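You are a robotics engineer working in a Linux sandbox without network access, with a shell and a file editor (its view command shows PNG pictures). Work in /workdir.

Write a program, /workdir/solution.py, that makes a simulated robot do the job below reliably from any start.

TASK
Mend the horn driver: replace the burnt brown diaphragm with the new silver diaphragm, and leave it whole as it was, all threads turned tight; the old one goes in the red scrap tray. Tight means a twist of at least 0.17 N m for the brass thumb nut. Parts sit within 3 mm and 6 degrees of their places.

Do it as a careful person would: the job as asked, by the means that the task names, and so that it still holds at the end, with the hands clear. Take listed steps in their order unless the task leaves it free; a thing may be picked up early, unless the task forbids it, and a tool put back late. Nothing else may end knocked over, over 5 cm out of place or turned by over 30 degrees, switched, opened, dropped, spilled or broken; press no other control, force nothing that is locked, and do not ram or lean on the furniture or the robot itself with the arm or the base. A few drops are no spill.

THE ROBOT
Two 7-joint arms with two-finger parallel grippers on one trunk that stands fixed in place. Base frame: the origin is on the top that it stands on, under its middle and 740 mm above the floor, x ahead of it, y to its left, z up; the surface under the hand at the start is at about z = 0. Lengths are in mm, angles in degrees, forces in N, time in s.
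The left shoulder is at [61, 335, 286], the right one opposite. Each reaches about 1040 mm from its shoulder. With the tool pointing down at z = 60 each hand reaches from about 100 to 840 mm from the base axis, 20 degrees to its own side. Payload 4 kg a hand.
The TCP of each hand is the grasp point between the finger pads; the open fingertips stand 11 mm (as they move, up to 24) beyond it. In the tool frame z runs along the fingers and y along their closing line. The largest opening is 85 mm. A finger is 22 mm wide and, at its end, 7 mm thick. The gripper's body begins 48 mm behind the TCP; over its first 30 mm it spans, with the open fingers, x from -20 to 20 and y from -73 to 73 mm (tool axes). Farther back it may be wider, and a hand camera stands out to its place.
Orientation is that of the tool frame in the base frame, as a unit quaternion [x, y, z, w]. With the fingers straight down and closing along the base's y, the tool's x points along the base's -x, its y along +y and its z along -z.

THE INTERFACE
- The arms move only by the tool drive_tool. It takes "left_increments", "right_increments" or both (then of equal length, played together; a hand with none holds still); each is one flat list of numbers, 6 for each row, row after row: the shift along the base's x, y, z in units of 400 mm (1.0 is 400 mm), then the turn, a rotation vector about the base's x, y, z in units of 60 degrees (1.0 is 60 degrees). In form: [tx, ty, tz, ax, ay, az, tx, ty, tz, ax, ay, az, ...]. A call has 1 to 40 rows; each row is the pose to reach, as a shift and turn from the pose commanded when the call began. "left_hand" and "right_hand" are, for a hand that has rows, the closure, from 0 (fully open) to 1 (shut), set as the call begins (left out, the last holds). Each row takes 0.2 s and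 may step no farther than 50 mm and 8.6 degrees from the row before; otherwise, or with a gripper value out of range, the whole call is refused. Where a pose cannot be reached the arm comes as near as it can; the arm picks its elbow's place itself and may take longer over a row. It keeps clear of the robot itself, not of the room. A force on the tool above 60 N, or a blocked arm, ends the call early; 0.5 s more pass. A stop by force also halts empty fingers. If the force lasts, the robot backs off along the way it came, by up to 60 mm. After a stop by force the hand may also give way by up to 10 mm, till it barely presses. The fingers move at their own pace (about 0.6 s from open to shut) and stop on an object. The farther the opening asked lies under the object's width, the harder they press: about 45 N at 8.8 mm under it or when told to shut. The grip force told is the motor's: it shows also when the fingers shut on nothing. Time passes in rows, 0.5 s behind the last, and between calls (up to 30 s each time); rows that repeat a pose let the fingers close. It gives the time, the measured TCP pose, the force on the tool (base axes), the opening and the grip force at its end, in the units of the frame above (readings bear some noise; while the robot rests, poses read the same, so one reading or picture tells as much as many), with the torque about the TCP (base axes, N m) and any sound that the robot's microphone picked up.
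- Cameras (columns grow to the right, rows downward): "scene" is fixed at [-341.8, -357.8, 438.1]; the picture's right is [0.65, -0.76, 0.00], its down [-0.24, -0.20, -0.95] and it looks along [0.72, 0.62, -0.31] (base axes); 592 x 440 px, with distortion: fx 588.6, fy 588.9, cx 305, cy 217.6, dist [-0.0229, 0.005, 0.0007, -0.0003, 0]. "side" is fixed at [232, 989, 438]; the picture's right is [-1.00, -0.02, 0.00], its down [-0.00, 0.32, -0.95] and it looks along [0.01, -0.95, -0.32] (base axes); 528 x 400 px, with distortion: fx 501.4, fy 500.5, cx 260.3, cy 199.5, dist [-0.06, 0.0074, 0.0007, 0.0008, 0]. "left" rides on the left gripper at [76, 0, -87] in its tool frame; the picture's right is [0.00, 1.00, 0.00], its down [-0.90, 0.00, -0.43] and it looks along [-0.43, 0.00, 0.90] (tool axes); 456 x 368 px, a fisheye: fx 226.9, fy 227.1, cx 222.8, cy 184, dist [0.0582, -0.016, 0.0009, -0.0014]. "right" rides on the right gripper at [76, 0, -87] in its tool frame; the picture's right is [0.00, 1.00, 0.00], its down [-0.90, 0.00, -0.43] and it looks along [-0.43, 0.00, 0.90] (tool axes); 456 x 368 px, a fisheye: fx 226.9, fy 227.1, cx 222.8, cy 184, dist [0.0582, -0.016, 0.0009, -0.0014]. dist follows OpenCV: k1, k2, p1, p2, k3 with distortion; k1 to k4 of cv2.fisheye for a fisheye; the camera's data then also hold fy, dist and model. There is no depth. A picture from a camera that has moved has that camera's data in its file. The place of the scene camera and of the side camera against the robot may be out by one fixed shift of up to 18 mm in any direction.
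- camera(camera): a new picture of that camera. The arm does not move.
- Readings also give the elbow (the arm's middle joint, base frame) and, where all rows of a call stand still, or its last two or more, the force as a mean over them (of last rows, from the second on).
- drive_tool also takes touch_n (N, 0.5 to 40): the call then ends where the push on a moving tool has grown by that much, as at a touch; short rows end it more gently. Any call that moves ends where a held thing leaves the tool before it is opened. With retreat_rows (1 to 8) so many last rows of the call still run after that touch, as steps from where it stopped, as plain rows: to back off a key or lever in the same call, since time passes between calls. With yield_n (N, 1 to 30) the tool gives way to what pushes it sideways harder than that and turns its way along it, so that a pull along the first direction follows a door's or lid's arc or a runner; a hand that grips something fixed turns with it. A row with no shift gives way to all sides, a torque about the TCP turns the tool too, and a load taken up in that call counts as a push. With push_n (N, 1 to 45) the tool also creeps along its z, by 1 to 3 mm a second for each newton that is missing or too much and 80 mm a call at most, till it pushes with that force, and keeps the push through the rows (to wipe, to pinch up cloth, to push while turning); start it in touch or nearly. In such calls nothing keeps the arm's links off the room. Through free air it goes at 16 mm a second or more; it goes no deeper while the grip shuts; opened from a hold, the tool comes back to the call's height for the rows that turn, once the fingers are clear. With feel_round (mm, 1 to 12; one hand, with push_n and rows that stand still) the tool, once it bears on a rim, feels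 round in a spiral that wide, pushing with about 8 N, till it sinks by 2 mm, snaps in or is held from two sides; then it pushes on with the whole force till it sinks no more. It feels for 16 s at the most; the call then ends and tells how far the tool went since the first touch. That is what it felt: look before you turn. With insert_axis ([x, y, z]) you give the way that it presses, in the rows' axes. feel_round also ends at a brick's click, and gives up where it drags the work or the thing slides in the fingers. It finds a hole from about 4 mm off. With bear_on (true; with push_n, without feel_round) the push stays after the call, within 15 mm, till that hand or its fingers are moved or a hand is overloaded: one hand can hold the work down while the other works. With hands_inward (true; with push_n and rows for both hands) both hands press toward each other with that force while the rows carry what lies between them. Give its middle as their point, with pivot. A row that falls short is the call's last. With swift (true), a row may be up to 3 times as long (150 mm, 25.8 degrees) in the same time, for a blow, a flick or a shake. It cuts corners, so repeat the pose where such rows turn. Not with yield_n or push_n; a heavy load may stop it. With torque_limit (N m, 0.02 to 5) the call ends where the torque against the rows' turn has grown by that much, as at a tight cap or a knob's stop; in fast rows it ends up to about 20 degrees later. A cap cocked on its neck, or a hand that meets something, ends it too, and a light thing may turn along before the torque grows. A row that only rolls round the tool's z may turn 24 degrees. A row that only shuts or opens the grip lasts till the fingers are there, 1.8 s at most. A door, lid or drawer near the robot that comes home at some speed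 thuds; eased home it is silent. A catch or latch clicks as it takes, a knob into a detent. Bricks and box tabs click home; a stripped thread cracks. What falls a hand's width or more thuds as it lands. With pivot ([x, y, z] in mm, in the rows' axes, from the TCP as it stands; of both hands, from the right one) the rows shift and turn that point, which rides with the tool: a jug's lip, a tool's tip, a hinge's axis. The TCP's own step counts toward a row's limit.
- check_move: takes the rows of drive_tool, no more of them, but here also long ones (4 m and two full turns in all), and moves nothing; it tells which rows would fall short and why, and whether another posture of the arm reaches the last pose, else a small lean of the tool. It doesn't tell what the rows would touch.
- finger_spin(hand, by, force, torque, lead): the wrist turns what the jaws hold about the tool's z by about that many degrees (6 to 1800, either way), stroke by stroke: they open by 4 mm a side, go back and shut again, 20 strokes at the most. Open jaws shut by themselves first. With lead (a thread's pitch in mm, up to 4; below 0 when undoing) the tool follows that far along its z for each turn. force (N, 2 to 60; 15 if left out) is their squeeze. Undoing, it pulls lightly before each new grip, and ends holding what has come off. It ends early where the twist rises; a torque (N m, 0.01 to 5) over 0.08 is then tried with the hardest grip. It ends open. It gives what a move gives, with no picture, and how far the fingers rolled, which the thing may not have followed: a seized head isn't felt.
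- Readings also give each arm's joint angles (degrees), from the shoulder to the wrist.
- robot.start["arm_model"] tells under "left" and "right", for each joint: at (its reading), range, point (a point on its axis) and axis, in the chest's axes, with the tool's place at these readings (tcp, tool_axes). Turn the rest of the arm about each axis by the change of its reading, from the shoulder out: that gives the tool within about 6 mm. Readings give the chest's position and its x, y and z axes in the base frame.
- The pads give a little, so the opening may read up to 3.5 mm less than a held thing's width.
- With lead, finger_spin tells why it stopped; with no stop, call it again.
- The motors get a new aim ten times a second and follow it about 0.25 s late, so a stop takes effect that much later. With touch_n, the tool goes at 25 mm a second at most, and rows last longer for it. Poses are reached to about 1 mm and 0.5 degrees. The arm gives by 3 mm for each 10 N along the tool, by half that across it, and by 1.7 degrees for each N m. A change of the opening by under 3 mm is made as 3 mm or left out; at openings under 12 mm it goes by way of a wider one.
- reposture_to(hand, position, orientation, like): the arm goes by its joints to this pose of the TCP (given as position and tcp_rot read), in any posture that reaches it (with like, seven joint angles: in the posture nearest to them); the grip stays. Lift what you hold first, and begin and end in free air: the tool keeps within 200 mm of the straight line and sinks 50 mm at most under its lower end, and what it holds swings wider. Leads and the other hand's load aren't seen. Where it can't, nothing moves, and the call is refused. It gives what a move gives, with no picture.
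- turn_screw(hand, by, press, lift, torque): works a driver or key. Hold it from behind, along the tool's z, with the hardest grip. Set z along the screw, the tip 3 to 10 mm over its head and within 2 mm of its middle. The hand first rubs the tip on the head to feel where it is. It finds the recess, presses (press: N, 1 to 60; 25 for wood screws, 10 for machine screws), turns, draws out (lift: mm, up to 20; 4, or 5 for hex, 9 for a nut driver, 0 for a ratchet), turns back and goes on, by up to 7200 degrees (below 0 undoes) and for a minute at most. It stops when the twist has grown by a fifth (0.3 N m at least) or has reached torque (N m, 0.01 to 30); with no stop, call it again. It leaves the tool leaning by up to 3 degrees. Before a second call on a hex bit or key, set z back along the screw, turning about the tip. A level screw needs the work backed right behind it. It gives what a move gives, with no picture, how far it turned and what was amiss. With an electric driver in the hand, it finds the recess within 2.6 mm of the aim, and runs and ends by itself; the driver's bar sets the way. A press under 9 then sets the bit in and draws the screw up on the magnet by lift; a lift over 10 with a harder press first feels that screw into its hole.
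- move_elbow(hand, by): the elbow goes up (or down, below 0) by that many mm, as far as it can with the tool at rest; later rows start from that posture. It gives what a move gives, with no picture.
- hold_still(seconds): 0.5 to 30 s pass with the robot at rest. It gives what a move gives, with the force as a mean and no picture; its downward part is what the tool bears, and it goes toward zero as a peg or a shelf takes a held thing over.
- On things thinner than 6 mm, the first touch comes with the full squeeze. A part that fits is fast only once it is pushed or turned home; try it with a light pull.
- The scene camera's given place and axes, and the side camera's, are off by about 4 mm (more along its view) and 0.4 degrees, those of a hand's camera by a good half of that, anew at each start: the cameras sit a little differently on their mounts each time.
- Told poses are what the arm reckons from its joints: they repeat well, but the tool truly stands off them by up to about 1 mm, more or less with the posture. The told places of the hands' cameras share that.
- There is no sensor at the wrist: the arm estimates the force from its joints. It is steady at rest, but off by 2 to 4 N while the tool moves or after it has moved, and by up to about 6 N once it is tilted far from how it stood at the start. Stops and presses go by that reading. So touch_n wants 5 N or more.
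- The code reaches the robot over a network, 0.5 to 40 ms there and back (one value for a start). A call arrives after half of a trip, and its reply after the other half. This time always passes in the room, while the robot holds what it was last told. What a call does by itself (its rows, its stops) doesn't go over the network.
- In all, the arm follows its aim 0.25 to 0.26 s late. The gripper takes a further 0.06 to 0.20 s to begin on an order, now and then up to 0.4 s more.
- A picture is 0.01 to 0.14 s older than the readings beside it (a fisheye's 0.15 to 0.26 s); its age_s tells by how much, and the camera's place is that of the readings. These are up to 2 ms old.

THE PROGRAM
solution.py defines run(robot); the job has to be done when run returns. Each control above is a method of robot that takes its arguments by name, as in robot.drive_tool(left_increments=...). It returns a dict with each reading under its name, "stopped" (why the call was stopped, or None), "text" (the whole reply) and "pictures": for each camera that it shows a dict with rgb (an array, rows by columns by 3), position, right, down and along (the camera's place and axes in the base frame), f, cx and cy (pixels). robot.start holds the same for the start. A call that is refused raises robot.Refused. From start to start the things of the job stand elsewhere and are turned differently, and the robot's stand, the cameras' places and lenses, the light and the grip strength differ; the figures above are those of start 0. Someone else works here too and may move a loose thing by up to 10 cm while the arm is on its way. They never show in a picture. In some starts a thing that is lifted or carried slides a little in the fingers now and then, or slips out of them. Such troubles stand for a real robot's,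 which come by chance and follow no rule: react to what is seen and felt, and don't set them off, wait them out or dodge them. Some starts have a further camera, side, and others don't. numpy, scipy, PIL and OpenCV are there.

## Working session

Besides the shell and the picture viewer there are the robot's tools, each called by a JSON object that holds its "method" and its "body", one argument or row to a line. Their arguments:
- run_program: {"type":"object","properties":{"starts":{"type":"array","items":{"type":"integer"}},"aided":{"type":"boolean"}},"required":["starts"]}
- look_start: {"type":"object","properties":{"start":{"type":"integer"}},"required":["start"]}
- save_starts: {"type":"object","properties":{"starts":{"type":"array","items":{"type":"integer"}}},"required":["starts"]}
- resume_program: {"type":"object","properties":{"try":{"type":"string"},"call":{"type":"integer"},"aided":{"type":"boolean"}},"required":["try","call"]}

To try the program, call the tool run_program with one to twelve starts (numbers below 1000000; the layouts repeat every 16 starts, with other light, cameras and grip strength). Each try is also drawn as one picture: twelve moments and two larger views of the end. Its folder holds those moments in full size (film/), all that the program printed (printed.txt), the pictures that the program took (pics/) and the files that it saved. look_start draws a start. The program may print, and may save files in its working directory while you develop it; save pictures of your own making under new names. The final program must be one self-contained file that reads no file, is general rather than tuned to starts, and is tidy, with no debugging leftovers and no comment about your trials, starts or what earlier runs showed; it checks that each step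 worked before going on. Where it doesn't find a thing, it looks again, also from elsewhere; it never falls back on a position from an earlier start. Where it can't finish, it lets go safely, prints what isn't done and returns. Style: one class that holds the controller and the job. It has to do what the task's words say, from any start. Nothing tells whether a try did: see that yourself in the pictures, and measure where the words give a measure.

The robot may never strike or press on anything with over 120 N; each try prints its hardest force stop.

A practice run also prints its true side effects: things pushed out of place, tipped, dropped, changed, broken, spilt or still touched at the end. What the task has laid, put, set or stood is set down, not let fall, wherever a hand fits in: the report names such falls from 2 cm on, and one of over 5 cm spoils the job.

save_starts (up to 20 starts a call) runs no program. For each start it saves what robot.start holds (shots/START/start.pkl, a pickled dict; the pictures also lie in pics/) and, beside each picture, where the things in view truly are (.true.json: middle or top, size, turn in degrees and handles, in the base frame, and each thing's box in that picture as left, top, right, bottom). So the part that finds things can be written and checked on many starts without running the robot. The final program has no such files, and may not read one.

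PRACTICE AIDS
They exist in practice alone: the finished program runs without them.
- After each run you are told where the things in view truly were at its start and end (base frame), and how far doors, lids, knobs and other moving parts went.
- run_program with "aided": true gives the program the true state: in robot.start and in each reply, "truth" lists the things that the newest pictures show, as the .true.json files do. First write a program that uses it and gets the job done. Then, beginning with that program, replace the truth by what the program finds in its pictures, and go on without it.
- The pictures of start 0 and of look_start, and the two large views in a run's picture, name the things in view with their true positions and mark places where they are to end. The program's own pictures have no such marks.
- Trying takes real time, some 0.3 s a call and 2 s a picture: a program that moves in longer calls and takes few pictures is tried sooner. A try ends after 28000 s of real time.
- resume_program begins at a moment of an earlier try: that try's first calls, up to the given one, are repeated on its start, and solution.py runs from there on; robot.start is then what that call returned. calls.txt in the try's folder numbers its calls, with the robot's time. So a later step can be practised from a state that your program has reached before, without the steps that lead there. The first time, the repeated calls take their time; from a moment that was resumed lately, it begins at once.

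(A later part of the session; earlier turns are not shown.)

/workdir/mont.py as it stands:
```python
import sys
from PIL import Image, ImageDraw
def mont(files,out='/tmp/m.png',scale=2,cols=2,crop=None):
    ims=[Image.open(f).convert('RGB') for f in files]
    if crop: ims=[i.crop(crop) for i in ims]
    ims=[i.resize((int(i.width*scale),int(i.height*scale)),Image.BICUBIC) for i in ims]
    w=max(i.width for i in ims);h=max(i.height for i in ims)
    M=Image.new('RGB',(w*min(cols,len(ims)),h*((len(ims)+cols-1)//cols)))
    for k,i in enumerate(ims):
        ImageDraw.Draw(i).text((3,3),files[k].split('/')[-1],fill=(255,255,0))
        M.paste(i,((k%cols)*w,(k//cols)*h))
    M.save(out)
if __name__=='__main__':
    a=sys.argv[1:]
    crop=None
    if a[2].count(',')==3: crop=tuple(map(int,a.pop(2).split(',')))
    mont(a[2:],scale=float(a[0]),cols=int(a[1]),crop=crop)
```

{"method": "run_program", "body": {
  "starts": [2,10,17,27,31,14],
  "aided": true
}}

```text
start 2: the program ran to its end; ended at 488 s after 227 calls; force stops 0; side effects: none; picture: runs/006_start2/film.png
truly, at the start (base frame, mm): horn driver magnet middle [495.0, -58.0, 41.0], turned -13.0 degrees; new silver diaphragm middle [419.0, 139.0, 8.0], turned -178.0 degrees; blue clamp ring middle [495.0, -58.0, 61.0], turned -13.0 degrees; black back cover middle [495.0, -58.0, 74.0], turned -13.0 degrees; brass thumb nut middle [534.0, -34.0, 83.0], turned -13.0 degrees; brass thumb nut middle [470.0, -19.0, 83.0], turned -13.0 degrees; brass thumb nut middle [456.0, -83.0, 83.0], turned -13.0 degrees; brass thumb nut middle [519.0, -97.0, 83.0], turned -13.0 degrees; burnt brown diaphragm middle [495.0, -58.0, 51.0], turned -13.0 degrees; red scrap tray top [725.0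, -15.0, 4.0], turned -26.0 degrees; leaflet middle [578.0, 288.0, 133.0], turned -9.0 degrees; red scrap tray middle [725.0, -15.0, 15.0], turned -26.0 degrees
truly, at the end (base frame, mm): horn driver magnet middle [495.0, -59.0, 41.0], turned -13.0 degrees; new silver diaphragm middle [419.0, 139.0, 8.0], turned -178.0 degrees; blue clamp ring middle [495.0, -59.0, 61.0], turned -13.0 degrees; yellow damping pad middle [495.0, -59.0, 67.0], turned -13.0 degrees; black back cover middle [324.0, -60.0, 23.0], turned -19.0 degrees; brass thumb nut middle [321.0, -67.0, 13.0], turned -24.0 degrees; brass thumb nut middle [465.0, -188.0, 13.0], turned 91.0 degrees; brass thumb nut middle [535.0, -188.0, 13.0], turned 89.0 degrees; brass thumb nut middle [605.0, -190.0, 13.0], turned 92.0 degrees; burnt brown diaphragm middle [495.0, -59.0, 52.0], turned -13.0 degrees; red scrap tray top [725.0, -15.0, 4.0], turned -26.0 degrees; red scrap tray middle [725.0, -15.0, 15.0], turned -26.0 degrees; leaflet middle [578.0, 288.0, 133.0], turned -9.0 degrees
29.3, 34.4, 2.8, 96.0, -2.1, 49.6, 51.4] stop None []
[('horn driver ', [495.0, -59.0, 41.0], -13.0, 0), ('new silver d', [419.0, 139.0, 8.0], -178.0, 0), ('blue clamp r', [495.0, -59.0, 61.0], -13.0, 0), ('yellow dampi', [495.0, -59.0, 67.0], -13.0, 0), ('black back c', [324.0, -60.0, 23.0], -19.0, 22), ('brass thumb ', [321.0, -67.0, 13.0], -24.0, 180), ('brass thumb ', [465.0, -188.0, 13.0], 91.0, 0), ('brass thumb ', [535.0, -188.0, 13.0], 89.0, 0), ('brass thumb ', [605.0, -190.0, 13.0], 92.0, 0), ('burnt brown ', [495.0, -59.0, 52.0], -13.0, 0), ('red scrap tr', None, -26.0, None), ('red scrap tr', [725.0, -15.0, 15.0], -26.0, 0), ('leaflet', [578.0, 288.0, 133.0], -9.0, 0)]
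[{'name': 'horn driver magnet', 'centre': [495.0, -59.0, 41.0], 'size': [115.0, 115.0, 81.0], 'yaw': -13.0, 'tilt': 0, 'foot_top_z': [0.0, 81.0]}, {'name': 'new silver diaphragm', 'centre': [419.0, 139.0, 8.0], 'size': [72.0, 56.0, 15.0], 'yaw': -178.0, 'tilt': 0, 'foot_top_z': [0.0, 15.0]}, {'name': 'blue clamp ring', 'centre': [495.0, -59.0, 61.0], 'size': [81.0, 81.0, 10.0], 'yaw': -13.0, 'tilt': 0, 'foot_top_z': [56.0, 66.0]}, {'name': 'yellow damping pad', 'centre': [495.0, -59.0, 67.0], 'size': [42.0, 42.0, 14.0], 'yaw': -13.0, 'tilt': 0, 'foot_top_z': [60.0, 74.0]}, {'name': 'black back cover', 'centre': [324.0, -60.0, 23.0], 'size': [81.0, 81.0, 16.0], 'yaw': -19.0, 'tilt': 22, 'foot_top_z': [0.0, 45.0]}, {'name': 'brass thumb nut', 'centre': [321.0, -67.0, 13.0], 'size': [22.0, 22.0, 25.0], 'yaw': -24.0, 'tilt': 180, 'foot_top_z': [0.0, 25.0]}, {'name': 'brass thumb nut', 'centre': [465.0, -188.0, 13.0], 'size': [22.0, 22.0, 25.0], 'yaw': 91.0, 'tilt': 0, 'foot_top_z': [0.0, 25.0]}, {'name': 'brass thumb nut', 'centre': [535.0, -188.0, 13.0], 'size': [22.0, 22.0, 25.0], 'yaw': 89.0, 'tilt': 0, 'foot_top_z': [0.0, 25.0]}, {'name': 'brass thumb nut', 'centre': [605.0, -190.0, 13.0], 'size': [22.0, 22.0, 25.0], 'yaw': 92.0, 'tilt': 0, 'foot_top_z': [0.0, 25.0]}, {'name': 'burnt brown diaphragm', 'centre': [495.0, -59.0, 52.0], 'size': [72.0, 56.0, 15.0], 'yaw': -13.0, 'tilt': 0, 'foot_top_z': [44.0, 59.0]}, {'name': 'red scrap tray', 'top': [725.0, -15.0, 4.0], 'size': [128.0, 108.0], 'yaw': -26.0}, {'name': 'red scrap tray', 'centre': [725.0, -15.0, 15.0], 'size': [140.0, 120.0, 30.0], 'yaw': -26.0, 'tilt': 0, 'foot_top_z': [0.0, 30.0]}, {'name': 'leaflet', 'centre': [578.0, 288.0, 133.0], 'size': [420.0, 193.0, 265.0], 'yaw': -9.0, 'tilt': 0, 'foot_top_z': [0.0,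 265.0]}]

start 10: the program ran to its end; ended at 490 s after 226 calls; force stops 0; side effects: none; picture: runs/006_start10/film.png
truly, at the start (base frame, mm): horn driver magnet middle [537.0, -113.0, 41.0], turned -17.0 degrees; new silver diaphragm middle [615.0, 75.0, 8.0], turned -138.0 degrees; blue clamp ring middle [537.0, -113.0, 61.0], turned -17.0 degrees; black back cover middle [537.0, -113.0, 74.0], turned -17.0 degrees; brass thumb nut middle [578.0, -92.0, 83.0], turned -17.0 degrees; brass thumb nut middle [516.0, -73.0, 83.0], turned -17.0 degrees; brass thumb nut middle [497.0, -135.0, 83.0], turned -17.0 degrees; brass thumb nut middle [559.0, -154.0, 83.0], turned -17.0 degrees; burnt brown diaphragm middle [537.0, -113.0, 51.0], turned -17.0 degrees; red scrap tray top [893.0, 67.0, 4.0], turned 7.0 degrees; leaflet middle [598.0, 373.0, 133.0], turned 10.0 degrees
truly, at the end (base frame, mm): horn driver magnet middle [538.0, -113.0, 41.0], turned -17.0 degrees; new silver diaphragm middle [615.0, 75.0, 8.0], turned -138.0 degrees; blue clamp ring middle [538.0, -113.0, 61.0], turned -17.0 degrees; yellow damping pad middle [538.0, -113.0, 67.0], turned -17.0 degrees; black back cover middle [368.0, -113.0, 8.0], turned -17.0 degrees; brass thumb nut middle [437.0, -243.0, 13.0], turned 93.0 degrees; brass thumb nut middle [506.0, -242.0, 13.0], turned 93.0 degrees; brass thumb nut middle [578.0, -242.0, 13.0], turned 95.0 degrees; brass thumb nut middle [650.0, -243.0, 13.0], turned 93.0 degrees; burnt brown diaphragm middle [538.0, -113.0, 52.0], turned -17.0 degrees; red scrap tray top [893.0, 67.0, 4.0], turned 7.0 degrees; red scrap tray middle [893.0, 67.0, 15.0], turned 7.0 degrees
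w 84.8 0.0 J [31.8, 35.8, 5.7, 93.3, -4.3, 51.5, 48.5] stop None []
go t 490.4 p [524.3, -161.0, 119.3] q [0.805, 0.594, -0.002, -0.001] F [1.0, 1.2, -1.8] T [-0.17, 0.33, -0.22] w 84.8 0.1 J [23.1, 36.3, 5.2, 92.3, -4.0, 51.9, 56.5] stop None []
[('horn driver ', [538.0, -113.0, 41.0], -17.0, 0), ('new silver d', [615.0, 75.0, 8.0], -138.0, 0), ('blue clamp r', [538.0, -113.0, 61.0], -17.0, 0), ('yellow dampi', [538.0, -113.0, 67.0], -17.0, 0), ('black back c', [368.0, -113.0, 8.0], -17.0, 0), ('brass thumb ', [437.0, -243.0, 13.0], 93.0, 0), ('brass thumb ', [506.0, -242.0, 13.0], 93.0, 0), ('brass thumb ', [578.0, -242.0, 13.0], 95.0, 0), ('brass thumb ', [650.0, -243.0, 13.0], 93.0, 0), ('burnt brown ', [538.0, -113.0, 52.0], -17.0, 0), ('red scrap tr', None, 7.0, None), ('red scrap tr', [893.0, 67.0, 15.0], 7.0, 0)]
[{'name': 'horn driver magnet', 'centre': [538.0, -113.0, 41.0], 'size': [115.0, 115.0, 81.0], 'yaw': -17.0, 'tilt': 0, 'foot_top_z': [0.0, 81.0]}, {'name': 'new silver diaphragm', 'centre': [615.0, 75.0, 8.0], 'size': [72.0, 56.0, 15.0], 'yaw': -138.0, 'tilt': 0, 'foot_top_z': [0.0, 15.0]}, {'name': 'blue clamp ring', 'centre': [538.0, -113.0, 61.0], 'size': [81.0, 81.0, 10.0], 'yaw': -17.0, 'tilt': 0, 'foot_top_z': [56.0, 66.0]}, {'name': 'yellow damping pad', 'centre': [538.0, -113.0, 67.0], 'size': [42.0, 42.0, 14.0], 'yaw': -17.0, 'tilt': 0, 'foot_top_z': [60.0, 74.0]}, {'name': 'black back cover', 'centre': [368.0, -113.0, 8.0], 'size': [81.0, 81.0, 16.0], 'yaw': -17.0, 'tilt': 0, 'foot_top_z': [0.0, 16.0]}, {'name': 'brass thumb nut', 'centre': [437.0, -243.0, 13.0], 'size': [22.0, 22.0, 25.0], 'yaw': 93.0, 'tilt': 0, 'foot_top_z': [0.0, 25.0]}, {'name': 'brass thumb nut', 'centre': [506.0, -242.0, 13.0], 'size': [22.0, 22.0, 25.0], 'yaw': 93.0, 'tilt':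 0, 'foot_top_z': [0.0, 25.0]}, {'name': 'brass thumb nut', 'centre': [578.0, -242.0, 13.0], 'size': [22.0, 22.0, 25.0], 'yaw': 95.0, 'tilt': 0, 'foot_top_z': [0.0, 25.0]}, {'name': 'brass thumb nut', 'centre': [650.0, -243.0, 13.0], 'size': [22.0, 22.0, 25.0], 'yaw': 93.0, 'tilt': 0, 'foot_top_z': [0.0, 25.0]}, {'name': 'burnt brown diaphragm', 'centre': [538.0, -113.0, 52.0], 'size': [72.0, 56.0, 15.0], 'yaw': -17.0, 'tilt': 0, 'foot_top_z': [44.0, 59.0]}, {'name': 'red scrap tray', 'top': [893.0, 67.0, 4.0], 'size': [128.0, 108.0], 'yaw': 7.0}, {'name': 'red scrap tray', 'centre': [893.0, 67.0, 15.0], 'size': [140.0, 120.0, 30.0], 'yaw': 7.0, 'tilt': 0, 'foot_top_z': [0.0, 30.0]}]

start 17: the program ran to its end; ended at 499 s after 226 calls; force stops 0; side effects: none; picture: runs/006_start17/film.png
truly, at the start (base frame, mm): horn driver magnet middle [585.0, -108.0, 41.0], turned 66.0 degrees; new silver diaphragm middle [456.0, 37.0, 8.0], turned -20.0 degrees; blue clamp ring middle [585.0, -108.0, 61.0], turned 66.0 degrees; black back cover middle [585.0, -108.0, 74.0], turned 66.0 degrees; brass thumb nut middle [568.0, -65.0, 83.0], turned 66.0 degrees; brass thumb nut middle [542.0, -125.0, 83.0], turned 66.0 degrees; brass thumb nut middle [601.0, -151.0, 83.0], turned 66.0 degrees; brass thumb nut middle [627.0, -91.0, 83.0], turned 66.0 degrees; burnt brown diaphragm middle [585.0, -108.0, 51.0], turned 66.0 degrees; red scrap tray top [979.0, 3.0, 4.0], turned -1.0 degrees; leaflet middle [690.0, 221.0, 133.0], turned -10.0 degrees
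truly, at the end (base frame, mm): horn driver magnet middle [585.0, -108.0, 41.0], turned 67.0 degrees; new silver diaphragm middle [456.0, 37.0, 8.0], turned -20.0 degrees; blue clamp ring middle [584.0, -107.0, 61.0], turned 67.0 degrees; black back cover middle [584.0, -107.0, 74.0], turned 67.0 degrees; brass thumb nut middle [485.0, -238.0, 13.0], turned 175.0 degrees; brass thumb nut middle [554.0, -237.0, 13.0], turned 174.0 degrees; brass thumb nut middle [625.0, -238.0, 13.0], turned 176.0 degrees; brass thumb nut middle [696.0, -238.0, 13.0], turned 173.0 degrees; burnt brown diaphragm middle [584.0, -108.0, 51.0], turned 66.0 degrees; red scrap tray top [979.0, 3.0, 4.0], turned -1.0 degrees; leaflet middle [690.0, 221.0, 133.0], turned -10.0 degrees; red scrap tray middle [979.0, 3.0, 15.0], turned -1.0 degrees
, 0.04] w 85.0 0.1 J [-14.9, 72.9, -88.9, 81.8, 72.9, 91.3, 88.9] stop None []
go t 498.7 p [630.6, -128.6, 119.7] q [0.21, 0.978, 0.001, -0.001] F [1.8, -0.4, -0.3] T [-0.04, 0.18, 0.06] w 85.0 0.0 J [-7.1, 74.9, -86.9, 63.6, 75.1, 93.9, 99.2] stop None []
[('horn driver ', [585.0, -108.0, 41.0], 67.0, 0), ('new silver d', [456.0, 37.0, 8.0], -20.0, 0), ('blue clamp r', [584.0, -107.0, 61.0], 67.0, 0), ('black back c', [584.0, -107.0, 74.0], 67.0, 0), ('brass thumb ', [485.0, -238.0, 13.0], 175.0, 0), ('brass thumb ', [554.0, -237.0, 13.0], 174.0, 0), ('brass thumb ', [625.0, -238.0, 13.0], 176.0, 0), ('brass thumb ', [696.0, -238.0, 13.0], 173.0, 0), ('burnt brown ', [584.0, -108.0, 51.0], 66.0, 0), ('red scrap tr', None, -1.0, None), ('leaflet', [690.0, 221.0, 133.0], -10.0, 0), ('red scrap tr', [979.0, 3.0, 15.0], -1.0, 0)]
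[{'name': 'horn driver magnet', 'centre': [585.0, -108.0, 41.0], 'size': [115.0, 115.0, 81.0], 'yaw': 67.0, 'tilt': 0, 'foot_top_z': [0.0, 81.0]}, {'name': 'new silver diaphragm', 'centre': [456.0, 37.0, 8.0], 'size': [72.0, 56.0, 15.0], 'yaw': -20.0, 'tilt': 0, 'foot_top_z': [0.0, 15.0]}, {'name': 'blue clamp ring', 'centre': [584.0, -107.0, 61.0], 'size': [81.0, 81.0, 10.0], 'yaw': 67.0, 'tilt': 0, 'foot_top_z': [56.0, 66.0]}, {'name': 'black back cover', 'centre': [584.0, -107.0, 74.0], 'size': [81.0, 81.0, 16.0], 'yaw': 67.0, 'tilt': 0, 'foot_top_z': [66.0, 82.0]}, {'name': 'brass thumb nut', 'centre': [485.0, -238.0, 13.0], 'size': [22.0, 22.0, 25.0], 'yaw': 175.0, 'tilt': 0, 'foot_top_z': [0.0, 25.0]}, {'name': 'brass thumb nut', 'centre': [554.0, -237.0, 13.0], 'size': [22.0, 22.0, 25.0], 'yaw': 174.0, 'tilt': 0, 'foot_top_z': [0.0, 25.0]}, {'name': 'brass thumb nut', 'centre': [625.0, -238.0, 13.0], 'size': [22.0, 22.0, 25.0], 'yaw': 176.0, 'tilt': 0, 'foot_top_z': [0.0, 25.0]}, {'name': 'brass thumb nut', 'centre': [696.0, -238.0, 13.0], 'size': [22.0, 22.0, 25.0], 'yaw': 173.0, 'tilt': 0, 'foot_top_z': [0.0, 25.0]}, {'name': 'burnt brown diaphragm', 'centre': [584.0, -108.0, 51.0], 'size': [72.0, 56.0, 15.0], 'yaw': 66.0, 'tilt': 0, 'foot_top_z': [44.0, 59.0]}, {'name': 'red scrap tray', 'top': [979.0, 3.0, 4.0], 'size': [128.0, 108.0], 'yaw': -1.0}, {'name': 'leaflet', 'centre': [690.0, 221.0, 133.0], 'size': [420.0, 193.0, 265.0], 'yaw': -10.0, 'tilt': 0, 'foot_top_z': [0.0, 265.0]}, {'name': 'red scrap tray', 'centre': [979.0, 3.0, 15.0], 'size': [140.0, 120.0, 30.0], 'yaw': -1.0, 'tilt': 0, 'foot_top_z': [0.0, 30.0]}]

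start 27: the program ran to its end; ended at 506 s after 226 calls; force stops 0; side effects: none; picture: runs/006_start27/film.png
truly, at the start (base frame, mm): horn driver magnet middle [582.0, 12.0, 41.0], turned -41.0 degrees; new silver diaphragm middle [356.0, -81.0, 8.0], turned 39.0 degrees; blue clamp ring middle [582.0, 12.0, 61.0], turned -41.0 degrees; black back cover middle [582.0, 12.0, 74.0], turned -41.0 degrees; brass thumb nut middle [627.0, 15.0, 83.0], turned -41.0 degrees; brass thumb nut middle [578.0, 58.0, 83.0], turned -41.0 degrees; brass thumb nut middle [536.0, 8.0, 83.0], turned -41.0 degrees; brass thumb nut middle [585.0, -34.0, 83.0], turned -41.0 degrees; burnt brown diaphragm middle [582.0, 12.0, 51.0], turned -41.0 degrees; red scrap tray top [864.0, -58.0, 4.0], turned -5.0 degrees; leaflet middle [565.0, 285.0, 133.0], turned -16.0 degrees
truly, at the end (base frame, mm): horn driver magnet middle [582.0, 12.0, 41.0], turned -41.0 degrees; new silver diaphragm middle [356.0, -81.0, 8.0], turned 39.0 degrees; blue clamp ring middle [582.0, 12.0, 61.0], turned -41.0 degrees; yellow damping pad middle [582.0, 12.0, 67.0], turned -41.0 degrees; black back cover middle [412.0, 12.0, 8.0], turned -41.0 degrees; brass thumb nut middle [482.0, -118.0, 13.0], turned 49.0 degrees; brass thumb nut middle [552.0, -118.0, 13.0], turned 69.0 degrees; brass thumb nut middle [622.0, -118.0, 13.0], turned 66.0 degrees; brass thumb nut middle [692.0, -118.0, 13.0], turned 65.0 degrees; burnt brown diaphragm middle [582.0, 12.0, 52.0], turned -41.0 degrees; red scrap tray top [864.0, -58.0, 4.0], turned -5.0 degrees; leaflet middle [565.0, 285.0, 133.0], turned -16.0 degrees; red scrap tray middle [864.0, -58.0, 15.0], turned -5.0 degrees
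, -0.01] w 84.7 0.0 J [25.4, 46.3, -12.2, 72.9, 9.9, 61.8, 10.5] stop None []
[('horn driver ', [582.0, 12.0, 41.0], -41.0, 0), ('new silver d', [356.0, -81.0, 8.0], 39.0, 0), ('blue clamp r', [582.0, 12.0, 61.0], -41.0, 0), ('yellow dampi', [582.0, 12.0, 67.0], -41.0, 0), ('black back c', [412.0, 12.0, 8.0], -41.0, 0), ('brass thumb ', [482.0, -118.0, 13.0], 49.0, 0), ('brass thumb ', [552.0, -118.0, 13.0], 69.0, 0), ('brass thumb ', [622.0, -118.0, 13.0], 66.0, 0), ('brass thumb ', [692.0, -118.0, 13.0], 65.0, 0), ('burnt brown ', [582.0, 12.0, 52.0], -41.0, 0), ('red scrap tr', None, -5.0, None), ('leaflet', [565.0, 285.0, 133.0], -16.0, 0), ('red scrap tr', [864.0, -58.0, 15.0], -5.0, 0)]
[{'name': 'horn driver magnet', 'centre': [582.0, 12.0, 41.0], 'size': [115.0, 115.0, 81.0], 'yaw': -41.0, 'tilt': 0, 'foot_top_z': [0.0, 81.0]}, {'name': 'new silver diaphragm', 'centre': [356.0, -81.0, 8.0], 'size': [72.0, 56.0, 15.0], 'yaw': 39.0, 'tilt': 0, 'foot_top_z': [0.0, 15.0]}, {'name': 'blue clamp ring', 'centre': [582.0, 12.0, 61.0], 'size': [81.0, 81.0, 10.0], 'yaw': -41.0, 'tilt': 0, 'foot_top_z': [56.0, 66.0]}, {'name': 'yellow damping pad', 'centre': [582.0, 12.0, 67.0], 'size': [42.0, 42.0, 14.0], 'yaw': -41.0, 'tilt': 0, 'foot_top_z': [60.0, 74.0]}, {'name': 'black back cover', 'centre': [412.0, 12.0, 8.0], 'size': [81.0, 81.0, 16.0], 'yaw': -41.0, 'tilt': 0, 'foot_top_z': [0.0, 16.0]}, {'name': 'brass thumb nut', 'centre': [482.0, -118.0, 13.0], 'size': [22.0, 22.0, 25.0], 'yaw': 49.0, 'tilt': 0, 'foot_top_z': [0.0, 25.0]}, {'name': 'brass thumb nut', 'centre': [552.0, -118.0, 13.0], 'size': [22.0, 22.0, 25.0], 'yaw': 69.0, 'tilt': 0, 'foot_top_z': [0.0, 25.0]}, {'name': 'brass thumb nut', 'centre': [622.0, -118.0, 13.0], 'size': [22.0, 22.0, 25.0], 'yaw': 66.0,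 'tilt': 0, 'foot_top_z': [0.0, 25.0]}, {'name': 'brass thumb nut', 'centre': [692.0, -118.0, 13.0], 'size': [22.0, 22.0, 25.0], 'yaw': 65.0, 'tilt': 0, 'foot_top_z': [0.0, 25.0]}, {'name': 'burnt brown diaphragm', 'centre': [582.0, 12.0, 52.0], 'size': [72.0, 56.0, 15.0], 'yaw': -41.0, 'tilt': 0, 'foot_top_z': [44.0, 59.0]}, {'name': 'red scrap tray', 'top': [864.0, -58.0, 4.0], 'size': [128.0, 108.0], 'yaw': -5.0}, {'name': 'leaflet', 'centre': [565.0, 285.0, 133.0], 'size': [420.0, 193.0, 265.0], 'yaw': -16.0, 'tilt': 0, 'foot_top_z': [0.0, 265.0]}, {'name': 'red scrap tray', 'centre': [864.0, -58.0, 15.0], 'size': [140.0, 120.0, 30.0], 'yaw': -5.0, 'tilt': 0, 'foot_top_z': [0.0, 30.0]}]

start 31: the program ran to its end; ended at 522 s after 226 calls; force stops 0; side effects: none; picture: runs/006_start31/film.png
truly, at the start (base frame, mm): horn driver magnet middle [643.0, -22.0, 41.0], turned 57.0 degrees; new silver diaphragm middle [454.0, 31.0, 8.0], turned 88.0 degrees; blue clamp ring middle [643.0, -22.0, 61.0], turned 57.0 degrees; black back cover middle [643.0, -22.0, 74.0], turned 57.0 degrees; brass thumb nut middle [633.0, 23.0, 83.0], turned 57.0 degrees; brass thumb nut middle [598.0, -32.0, 83.0], turned 57.0 degrees; brass thumb nut middle [653.0, -67.0, 83.0], turned 57.0 degrees; brass thumb nut middle [688.0, -12.0, 83.0], turned 57.0 degrees; burnt brown diaphragm middle [643.0, -22.0, 51.0], turned 57.0 degrees; red scrap tray top [827.0, 9.0, 4.0], turned 2.0 degrees; leaflet middle [556.0, 333.0, 133.0], turned 3.0 degrees
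truly, at the end (base frame, mm): horn driver magnet middle [643.0, -22.0, 41.0], turned 57.0 degrees; new silver diaphragm middle [455.0, 33.0, 8.0], turned 89.0 degrees; blue clamp ring middle [643.0, -22.0, 61.0], turned 57.0 degrees; yellow damping pad middle [643.0, -22.0, 67.0], turned 57.0 degrees; black back cover middle [475.0, -21.0, 16.0], turned 59.0 degrees; brass thumb nut middle [542.0, -152.0, 13.0], turned 154.0 degrees; brass thumb nut middle [614.0, -152.0, 13.0], turned 166.0 degrees; brass thumb nut middle [684.0, -152.0, 13.0], turned 165.0 degrees; brass thumb nut middle [754.0, -152.0, 13.0], turned 166.0 degrees; burnt brown diaphragm middle [643.0, -22.0, 52.0], turned 57.0 degrees; red scrap tray top [827.0, 9.0, 4.0], turned 2.0 degrees; red scrap tray middle [827.0, 9.0, 15.0], turned 2.0 degrees; leaflet middle [556.0, 333.0, 133.0], turned 3.0 degrees
 0.12, 0.02] w 84.9 0.0 J [20.0, 63.9, -16.1, 35.3, 14.6, 82.1, 117.6] stop None []
[('horn driver ', [643.0, -22.0, 41.0], 57.0, 0), ('new silver d', [455.0, 33.0, 8.0], 89.0, 0), ('blue clamp r', [643.0, -22.0, 61.0], 57.0, 0), ('yellow dampi', [643.0, -22.0, 67.0], 57.0, 0), ('black back c', [475.0, -21.0, 16.0], 59.0, 8), ('brass thumb ', [542.0, -152.0, 13.0], 154.0, 0), ('brass thumb ', [614.0, -152.0, 13.0], 166.0, 0), ('brass thumb ', [684.0, -152.0, 13.0], 165.0, 0), ('brass thumb ', [754.0, -152.0, 13.0], 166.0, 0), ('burnt brown ', [643.0, -22.0, 52.0], 57.0, 0), ('red scrap tr', None, 2.0, None), ('red scrap tr', [827.0, 9.0, 15.0], 2.0, 0), ('leaflet', [556.0, 333.0, 133.0], 3.0, 0)]
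[{'name': 'horn driver magnet', 'centre': [643.0, -22.0, 41.0], 'size': [115.0, 115.0, 81.0], 'yaw': 57.0, 'tilt': 0, 'foot_top_z': [0.0, 81.0]}, {'name': 'new silver diaphragm', 'centre': [455.0, 33.0, 8.0], 'size': [72.0, 56.0, 15.0], 'yaw': 89.0, 'tilt': 0, 'foot_top_z': [0.0, 15.0]}, {'name': 'blue clamp ring', 'centre': [643.0, -22.0, 61.0], 'size': [81.0, 81.0, 10.0], 'yaw': 57.0, 'tilt': 0, 'foot_top_z': [56.0, 66.0]}, {'name': 'yellow damping pad', 'centre': [643.0, -22.0, 67.0], 'size': [42.0, 42.0, 14.0], 'yaw': 57.0, 'tilt': 0, 'foot_top_z': [60.0, 74.0]}, {'name': 'black back cover', 'centre': [475.0, -21.0, 16.0], 'size': [81.0, 81.0, 16.0], 'yaw': 59.0, 'tilt': 8, 'foot_top_z': [0.0, 32.0]}, {'name': 'brass thumb nut', 'centre': [542.0, -152.0, 13.0], 'size': [22.0, 22.0, 25.0], 'yaw': 154.0, 'tilt': 0, 'foot_top_z': [0.0, 25.0]}, {'name': 'brass thumb nut', 'centre': [614.0, -152.0, 13.0], 'size': [22.0, 22.0, 25.0], 'yaw': 166.0, 'tilt': 0, 'foot_top_z': [0.0, 25.0]}, {'name': 'brass thumb nut', 'centre': [684.0, -152.0, 13.0], 'size': [22.0, 22.0, 25.0], 'yaw': 165.0, 'tilt': 0, 'foot_top_z': [0.0, 25.0]}, {'name': 'brass thumb nut', 'centre': [754.0, -152.0, 13.0], 'size': [22.0, 22.0, 25.0], 'yaw': 166.0, 'tilt': 0, 'foot_top_z': [0.0, 25.0]}, {'name': 'burnt brown diaphragm', 'centre': [643.0, -22.0, 52.0], 'size': [72.0, 56.0, 15.0], 'yaw': 57.0, 'tilt': 0, 'foot_top_z': [44.0, 59.0]}, {'name': 'red scrap tray', 'top': [827.0, 9.0, 4.0], 'size': [128.0, 108.0], 'yaw': 2.0}, {'name': 'red scrap tray', 'centre': [827.0, 9.0, 15.0], 'size': [140.0, 120.0, 30.0], 'yaw': 2.0, 'tilt': 0, 'foot_top_z': [0.0, 30.0]}, {'name': 'leaflet', 'centre': [556.0, 333.0, 133.0], 'size': [420.0, 193.0, 265.0], 'yaw': 3.0, 'tilt': 0, 'foot_top_z': [0.0, 265.0]}]

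start 14: the program crashed; ended at 5 s after 2 calls; force stops 0; side effects: none; picture: runs/006_start14/film.png
truly, at the start (base frame, mm): horn driver magnet middle [627.0, 50.0, 41.0], turned 12.0 degrees; new silver diaphragm middle [580.0, -186.0, 8.0], turned -150.0 degrees; blue clamp ring middle [627.0, 50.0, 61.0], turned 12.0 degrees; black back cover middle [627.0, 50.0, 74.0], turned 12.0 degrees; brass thumb nut middle [652.0, 88.0, 83.0], turned 12.0 degrees; brass thumb nut middle [588.0, 75.0, 83.0], turned 12.0 degrees; brass thumb nut middle [601.0, 12.0, 83.0], turned 12.0 degrees; brass thumb nut middle [665.0, 25.0, 83.0], turned 12.0 degrees; burnt brown diaphragm middle [627.0, 50.0, 51.0], turned 12.0 degrees; red scrap tray top [943.0, -61.0, 4.0], turned -2.0 degrees; leaflet middle [584.0, 250.0, 133.0], turned 0.0 degrees
truly, at the end (base frame, mm): horn driver magnet middle [627.0, 50.0, 41.0], turned 12.0 degrees; new silver diaphragm middle [580.0, -186.0, 8.0], turned -150.0 degrees; blue clamp ring middle [627.0, 50.0, 61.0], turned 12.0 degrees; black back cover middle [627.0, 50.0, 74.0], turned 12.0 degrees; brass thumb nut middle [652.0, 88.0, 83.0], turned 12.0 degrees; brass thumb nut middle [588.0, 75.0, 83.0], turned 12.0 degrees; brass thumb nut middle [601.0, 12.0, 83.0], turned 12.0 degrees; brass thumb nut middle [665.0, 25.0, 83.0], turned 12.0 degrees; burnt brown diaphragm middle [627.0, 50.0, 51.0], turned 12.0 degrees; red scrap tray top [943.0, -61.0, 4.0], turned -2.0 degrees
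go t 1.9 p [429.9, 162.7, 400.1] q [-0.001, 1.0, 0.0, 0.002] F [-2.0, 0.5, -1.4] T [-0.06, -0.29, 0.05] w 85.3 0.1 J [-4.6, 16.5, -41.0, 74.1, 10.8, 93.1, 145.3] stop None []
repost [  3 -10   0  85   0  90  90] [370.3 312.5 482.5] 1.8s t 5.4 p [370.5, 312.6, 482.9] q [-0.684, 0.717, -0.094, 0.091] F [-0.4, -1.5, -1.6] T [0.27, -0.19, -0.06] w 85.3 0.0 J [1.1, -9.9, -1.5, 84.8, -0.2, 90.1, 90.1] stop None []
Traceback (most recent call last):
  File "solution.py", line 12, in run
    q=k.ik([*c,250],down(30),[30,30,0,80,0,80,130],0); q[6]=0
                                                       ~^^^
TypeError: 'NoneType' object does not support item assignment
```

```bash
cd /workdir; ls -ld --time-style=full-iso runs/006*/solution.py runs/006*/printed.txt | cut -c30-; grep -n -A32 'stops so far\|strokes' runs/006_start2/printed.txt | cut -c1-200 | sed -n 1,22p; ls runs/006_start10/*.pkl | xargs -n1 basename | tr '\n' ' '; ls runs/006_start10/pics/*.png | xargs -n1 basename | tr '\n' ' '
```

```text
9 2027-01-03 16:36:43.692179993 +0000 runs/006_start10/printed.txt
5 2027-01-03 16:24:30.673753674 +0000 runs/006_start10/solution.py
6 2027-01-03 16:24:19.572248698 +0000 runs/006_start14/printed.txt
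5 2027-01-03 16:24:15.869123347 +0000 runs/006_start14/solution.py
0 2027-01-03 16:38:36.632273661 +0000 runs/006_start17/printed.txt
5 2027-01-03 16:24:15.755530664 +0000 runs/006_start17/solution.py
9 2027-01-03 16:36:31.414495125 +0000 runs/006_start2/printed.txt
5 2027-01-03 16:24:15.584811284 +0000 runs/006_start2/solution.py
4 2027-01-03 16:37:56.982047595 +0000 runs/006_start27/printed.txt
5 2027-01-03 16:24:14.730245645 +0000 runs/006_start27/solution.py
6 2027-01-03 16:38:15.607979264 +0000 runs/006_start31/printed.txt
5 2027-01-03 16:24:27.833876884 +0000 runs/006_start31/solution.py
53:strokes: 2
54-stopped: it has come off its thread and is still held 187.2634584903717
55-[('horn driver ', [495.0, -58.0, 41.0], -13.0, 0), ('brass thumb ', [533.0, -34.0, 93.0], 92.0, 0), ('brass thumb ', [471.0, -19.0, 83.0], -13.0, 0), ('brass thumb ', [456.0, -83.0, 83.0], -13.0, 0
56-go t 117.1 p [532.8, -33.8, 154.1] q [-0.347, 0.938, -0.001, 0.0] F [-0.1, 0.8, 0.7] T [-0.01, -0.05, 0.03] w 22.1 53.6 J [13.4, 46.4, -36.5, 74.3, 27.9, 68.0, 169.0] stop None []
57-[('horn driver ', [495.0, -58.0, 41.0], -13.0, 0), ('brass thumb ', [533.0, -34.0, 128.0], 92.0, 0), ('brass thumb ', [471.0, -19.0, 83.0], -13.0, 0), ('brass thumb ', [456.0, -83.0, 83.0], -13.0, 
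58-go t 119.0 p [394.9, -188.4, 150.6] q [-0.348, 0.938, -0.001, 0.0] F [1.2, 0.1, 0.3] T [-0.01, 0.21, -0.06] w 10.7 2.2 J [-18.2, 32.0, -58.4, 114.0, 34.5, 53.3, 162.5] stop None []
59-go t 119.5 p [394.8, -188.1, 148.3] q [-0.348, 0.938, -0.001, 0.0] F [0.4, 0.2, 0.5] T [-0.03, 0.09, 0.07] w 0.0 41.2 J [-17.9, 32.2, -58.1, 114.2, 34.8, 52.9, 162.3] stop stopped in row 1 (right h
60-set t 124.0 p [394.5, -188.4, 88.8] q [-0.348, 0.938, -0.001, 0.0] F [1.8, -0.8, 1.8] T [0.17, 0.21, 0.15] w 0.0 41.2 J [-12.4, 37.9, -50.7, 118.4, 43.1, 44.2, 155.2] stop None []
61-set t 128.7 p [395.0, -188.0, 29.6] q [-0.348, 0.938, -0.001, 0.0] F [0.0, -0.9, 1.9] T [0.14, 0.13, 0.11] w 0.0 41.6 J [-6.2, 43.9, -41.9, 121.0, 52.9, 35.6, 146.9] stop None []
62-go t 130.1 p [395.0, -188.0, 29.6] q [-0.348, 0.938, -0.001, 0.0] F [0.1, -1.0, 1.7] T [0.14, 0.13, 0.11] w 35.9 0.1 J [-6.2, 43.9, -41.9, 121.0, 52.9, 35.6, 146.9] stop None []
63-go t 131.4 p [394.8, -188.4, 75.5] q [-0.348, 0.938, -0.001, 0.0] F [0.9, -0.1, -1.0] T [0.01, 0.19, -0.07] w 35.9 0.1 J [-11.1, 39.3, -49.1, 119.2, 45.5, 42.3, 153.1] stop None []
64-[('brass thumb ', [321.0, -67.0, 13.0], -24.0, 180), ('brass thumb ', [471.0, -19.0, 83.0], -13.0, 0), ('brass thumb ', [456.0, -83.0, 83.0], -13.0, 0), ('brass thumb ', [519.0, -97.0, 83.0], -13.0
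65-go t 132.6 p [394.9, -188.6, 149.8] q [-0.348, 0.938, -0.002, 0.0] F [1.0, -1.0, -0.1] T [0.23, 0.22, 0.03] w 35.9 0.0 J [-18.5, 32.4, -59.1, 114.1, 35.2, 53.4, 161.8] stop None []
66-go t 134.3 p [495.1, -58.0, 149.8] q [-0.348, 0.938, -0.001, -0.001] F [0.9, -1.4, 0.7] T [0.12, 0.01, -0.03] w 35.9 0.0 J [3.9, 46.8, -51.9, 84.9, 38.6, 67.3, 158.6] stop None []
67-go t 135.4 p [470.0, -19.2, 149.9] q [-0.348, 0.938, -0.002, 0.0] F [-0.5, -0.6, 0.5] T [-0.01, -0.12, 0.09] w 31.9 0.0 J [9.4, 46.8, -51.4, 84.5, 38.3, 67.3, 153.7] stop None []
68-roll 333.8157894736842 2.6s t 140.9 p [470.2, -19.0, 149.6] q [-0.55, 0.835, -0.002, 0.002] F [1.4, -1.3, 1.0] T [0.23, 0.25, 0.17] w 31.9 0.1 J [75.3, 56.6, 77.9, 87.7, -55.6, 80.9, -107.2] stop N
69-go t 142.4 p [470.3, -19.6, 109.7] q [-0.551, 0.834, -0.002, 0.001] F [0.6, -0.4, 2.3] T [0.13, -0.03, 0.1] w 31.9 0.1 J [74.6, 59.2, 74.9, 90.4, -58.4, 76.6, -105.2] stop None []
70-shut t 143.6 p [469.6, -19.2, 109.8] q [-0.551, 0.834, -0.001, 0.001] F [-1.7, -0.7, 2.4] T [0.19, 0.06, 0.06] w 22.1 53.5 J [74.6, 59.2, 74.9, 90.4, -58.3, 76.8, -105.4] stop None []
71-roll -280 12.0s t 147.8 p [470.4, -18.9, 110.7] q [0.114, 0.993, 0.0, 0.002] F [-1.7, -1.7, 0.3] T [0.39, 0.13, 0.12] w 22.1 53.6 J [4.7, 56.8, -64.2, 87.1, 53.3, 70.4, 89.4] stop None []
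72-open t 148.7 p [470.6, -18.9, 110.8] q [0.114, 0.993, 0.0, 0.002] F [1.3, -0.7, 0.4] T [0.31, 0.3, 0.11] w 32.3 0.0 J [4.7, 56.8, -64.1, 87.0, 53.2, 70.4, 89.5] stop None []
73-roll 280 2.4s t 153.1 p [471.1, -18.4, 111.1] q [-0.549, 0.836, -0.001, 0.003] F [0.5, -0.3, 1.3] T [-0.08, 0.01, 0.11] w 32.3 0.0 J [71.7, 53.2, 64.6, 90.1, -50.4, 69.5, -110.8] stop None []
74-shut t 154.2 p [469.8, -19.0, 110.2] q [-0.552, 0.834, 0.001, 0.0] F [-2.5, -0.6, -0.2] T [-0.04, 0.11, 0.11] w 22.1 16.2 J [71.4, 53.1, 64.2, 90.1, -50.2, 69.6, -110.4] stop None []
p_000_whole.pkl p_001_whole.pkl p_002_here.pkl p_003_nut.pkl p_004_nutoff.pkl p_005_nutheld.pkl p_006_nutset.pkl p_007_here.pkl p_008_nut.pkl p_009_nutoff.pkl p_010_nutheld.pkl p_011_nutset.pkl p_012_here.pkl p_013_nut.pkl p_014_nutoff.pkl p_015_nutheld.pkl p_016_nutset.pkl p_017_here.pkl p_018_nut.pkl p_019_nutoff.pkl p_020_nutheld.pkl p_021_nutset.pkl p_022_nonuts.pkl p_023_nonuts.pkl p_024_here.pkl p_025_covergrip.pkl p_026_coverheld.pkl p_027_coverset.pkl p_028_nocover.pkl p_029_nocover.pkl p_030_.pkl p_031_.pkl 000_left.png 000_right.png 000_scene.png 000_side.png 009_right.png 014_right.png 015_right.png 062_right.png 065_right.png 067_right.png 074_right.png 077_right.png 117_right.png 120_right.png 122_right.png 128_right.png 131_right.png 169_right.png 172_right.png 174_right.png 180_right.png 183_right.png 219_right.png 222_right.png 224_right.png 230_right.png 236_right.png 240_right.png 241_right.png 248_right.png 251_right.png 257_right.png 262_right.png 266_right.png 267_scene.png 268_side.png 
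```

```bash
cd /workdir; P=runs/006_start10/pics; python3 mont.py 1.33 3 $P/009_right.png $P/065_right.png $P/067_right.png $P/074_right.png $P/236_right.png $P/248_right.png $P/251_right.png $P/257_right.png $P/266_right.png
```

```text
(no output)
```

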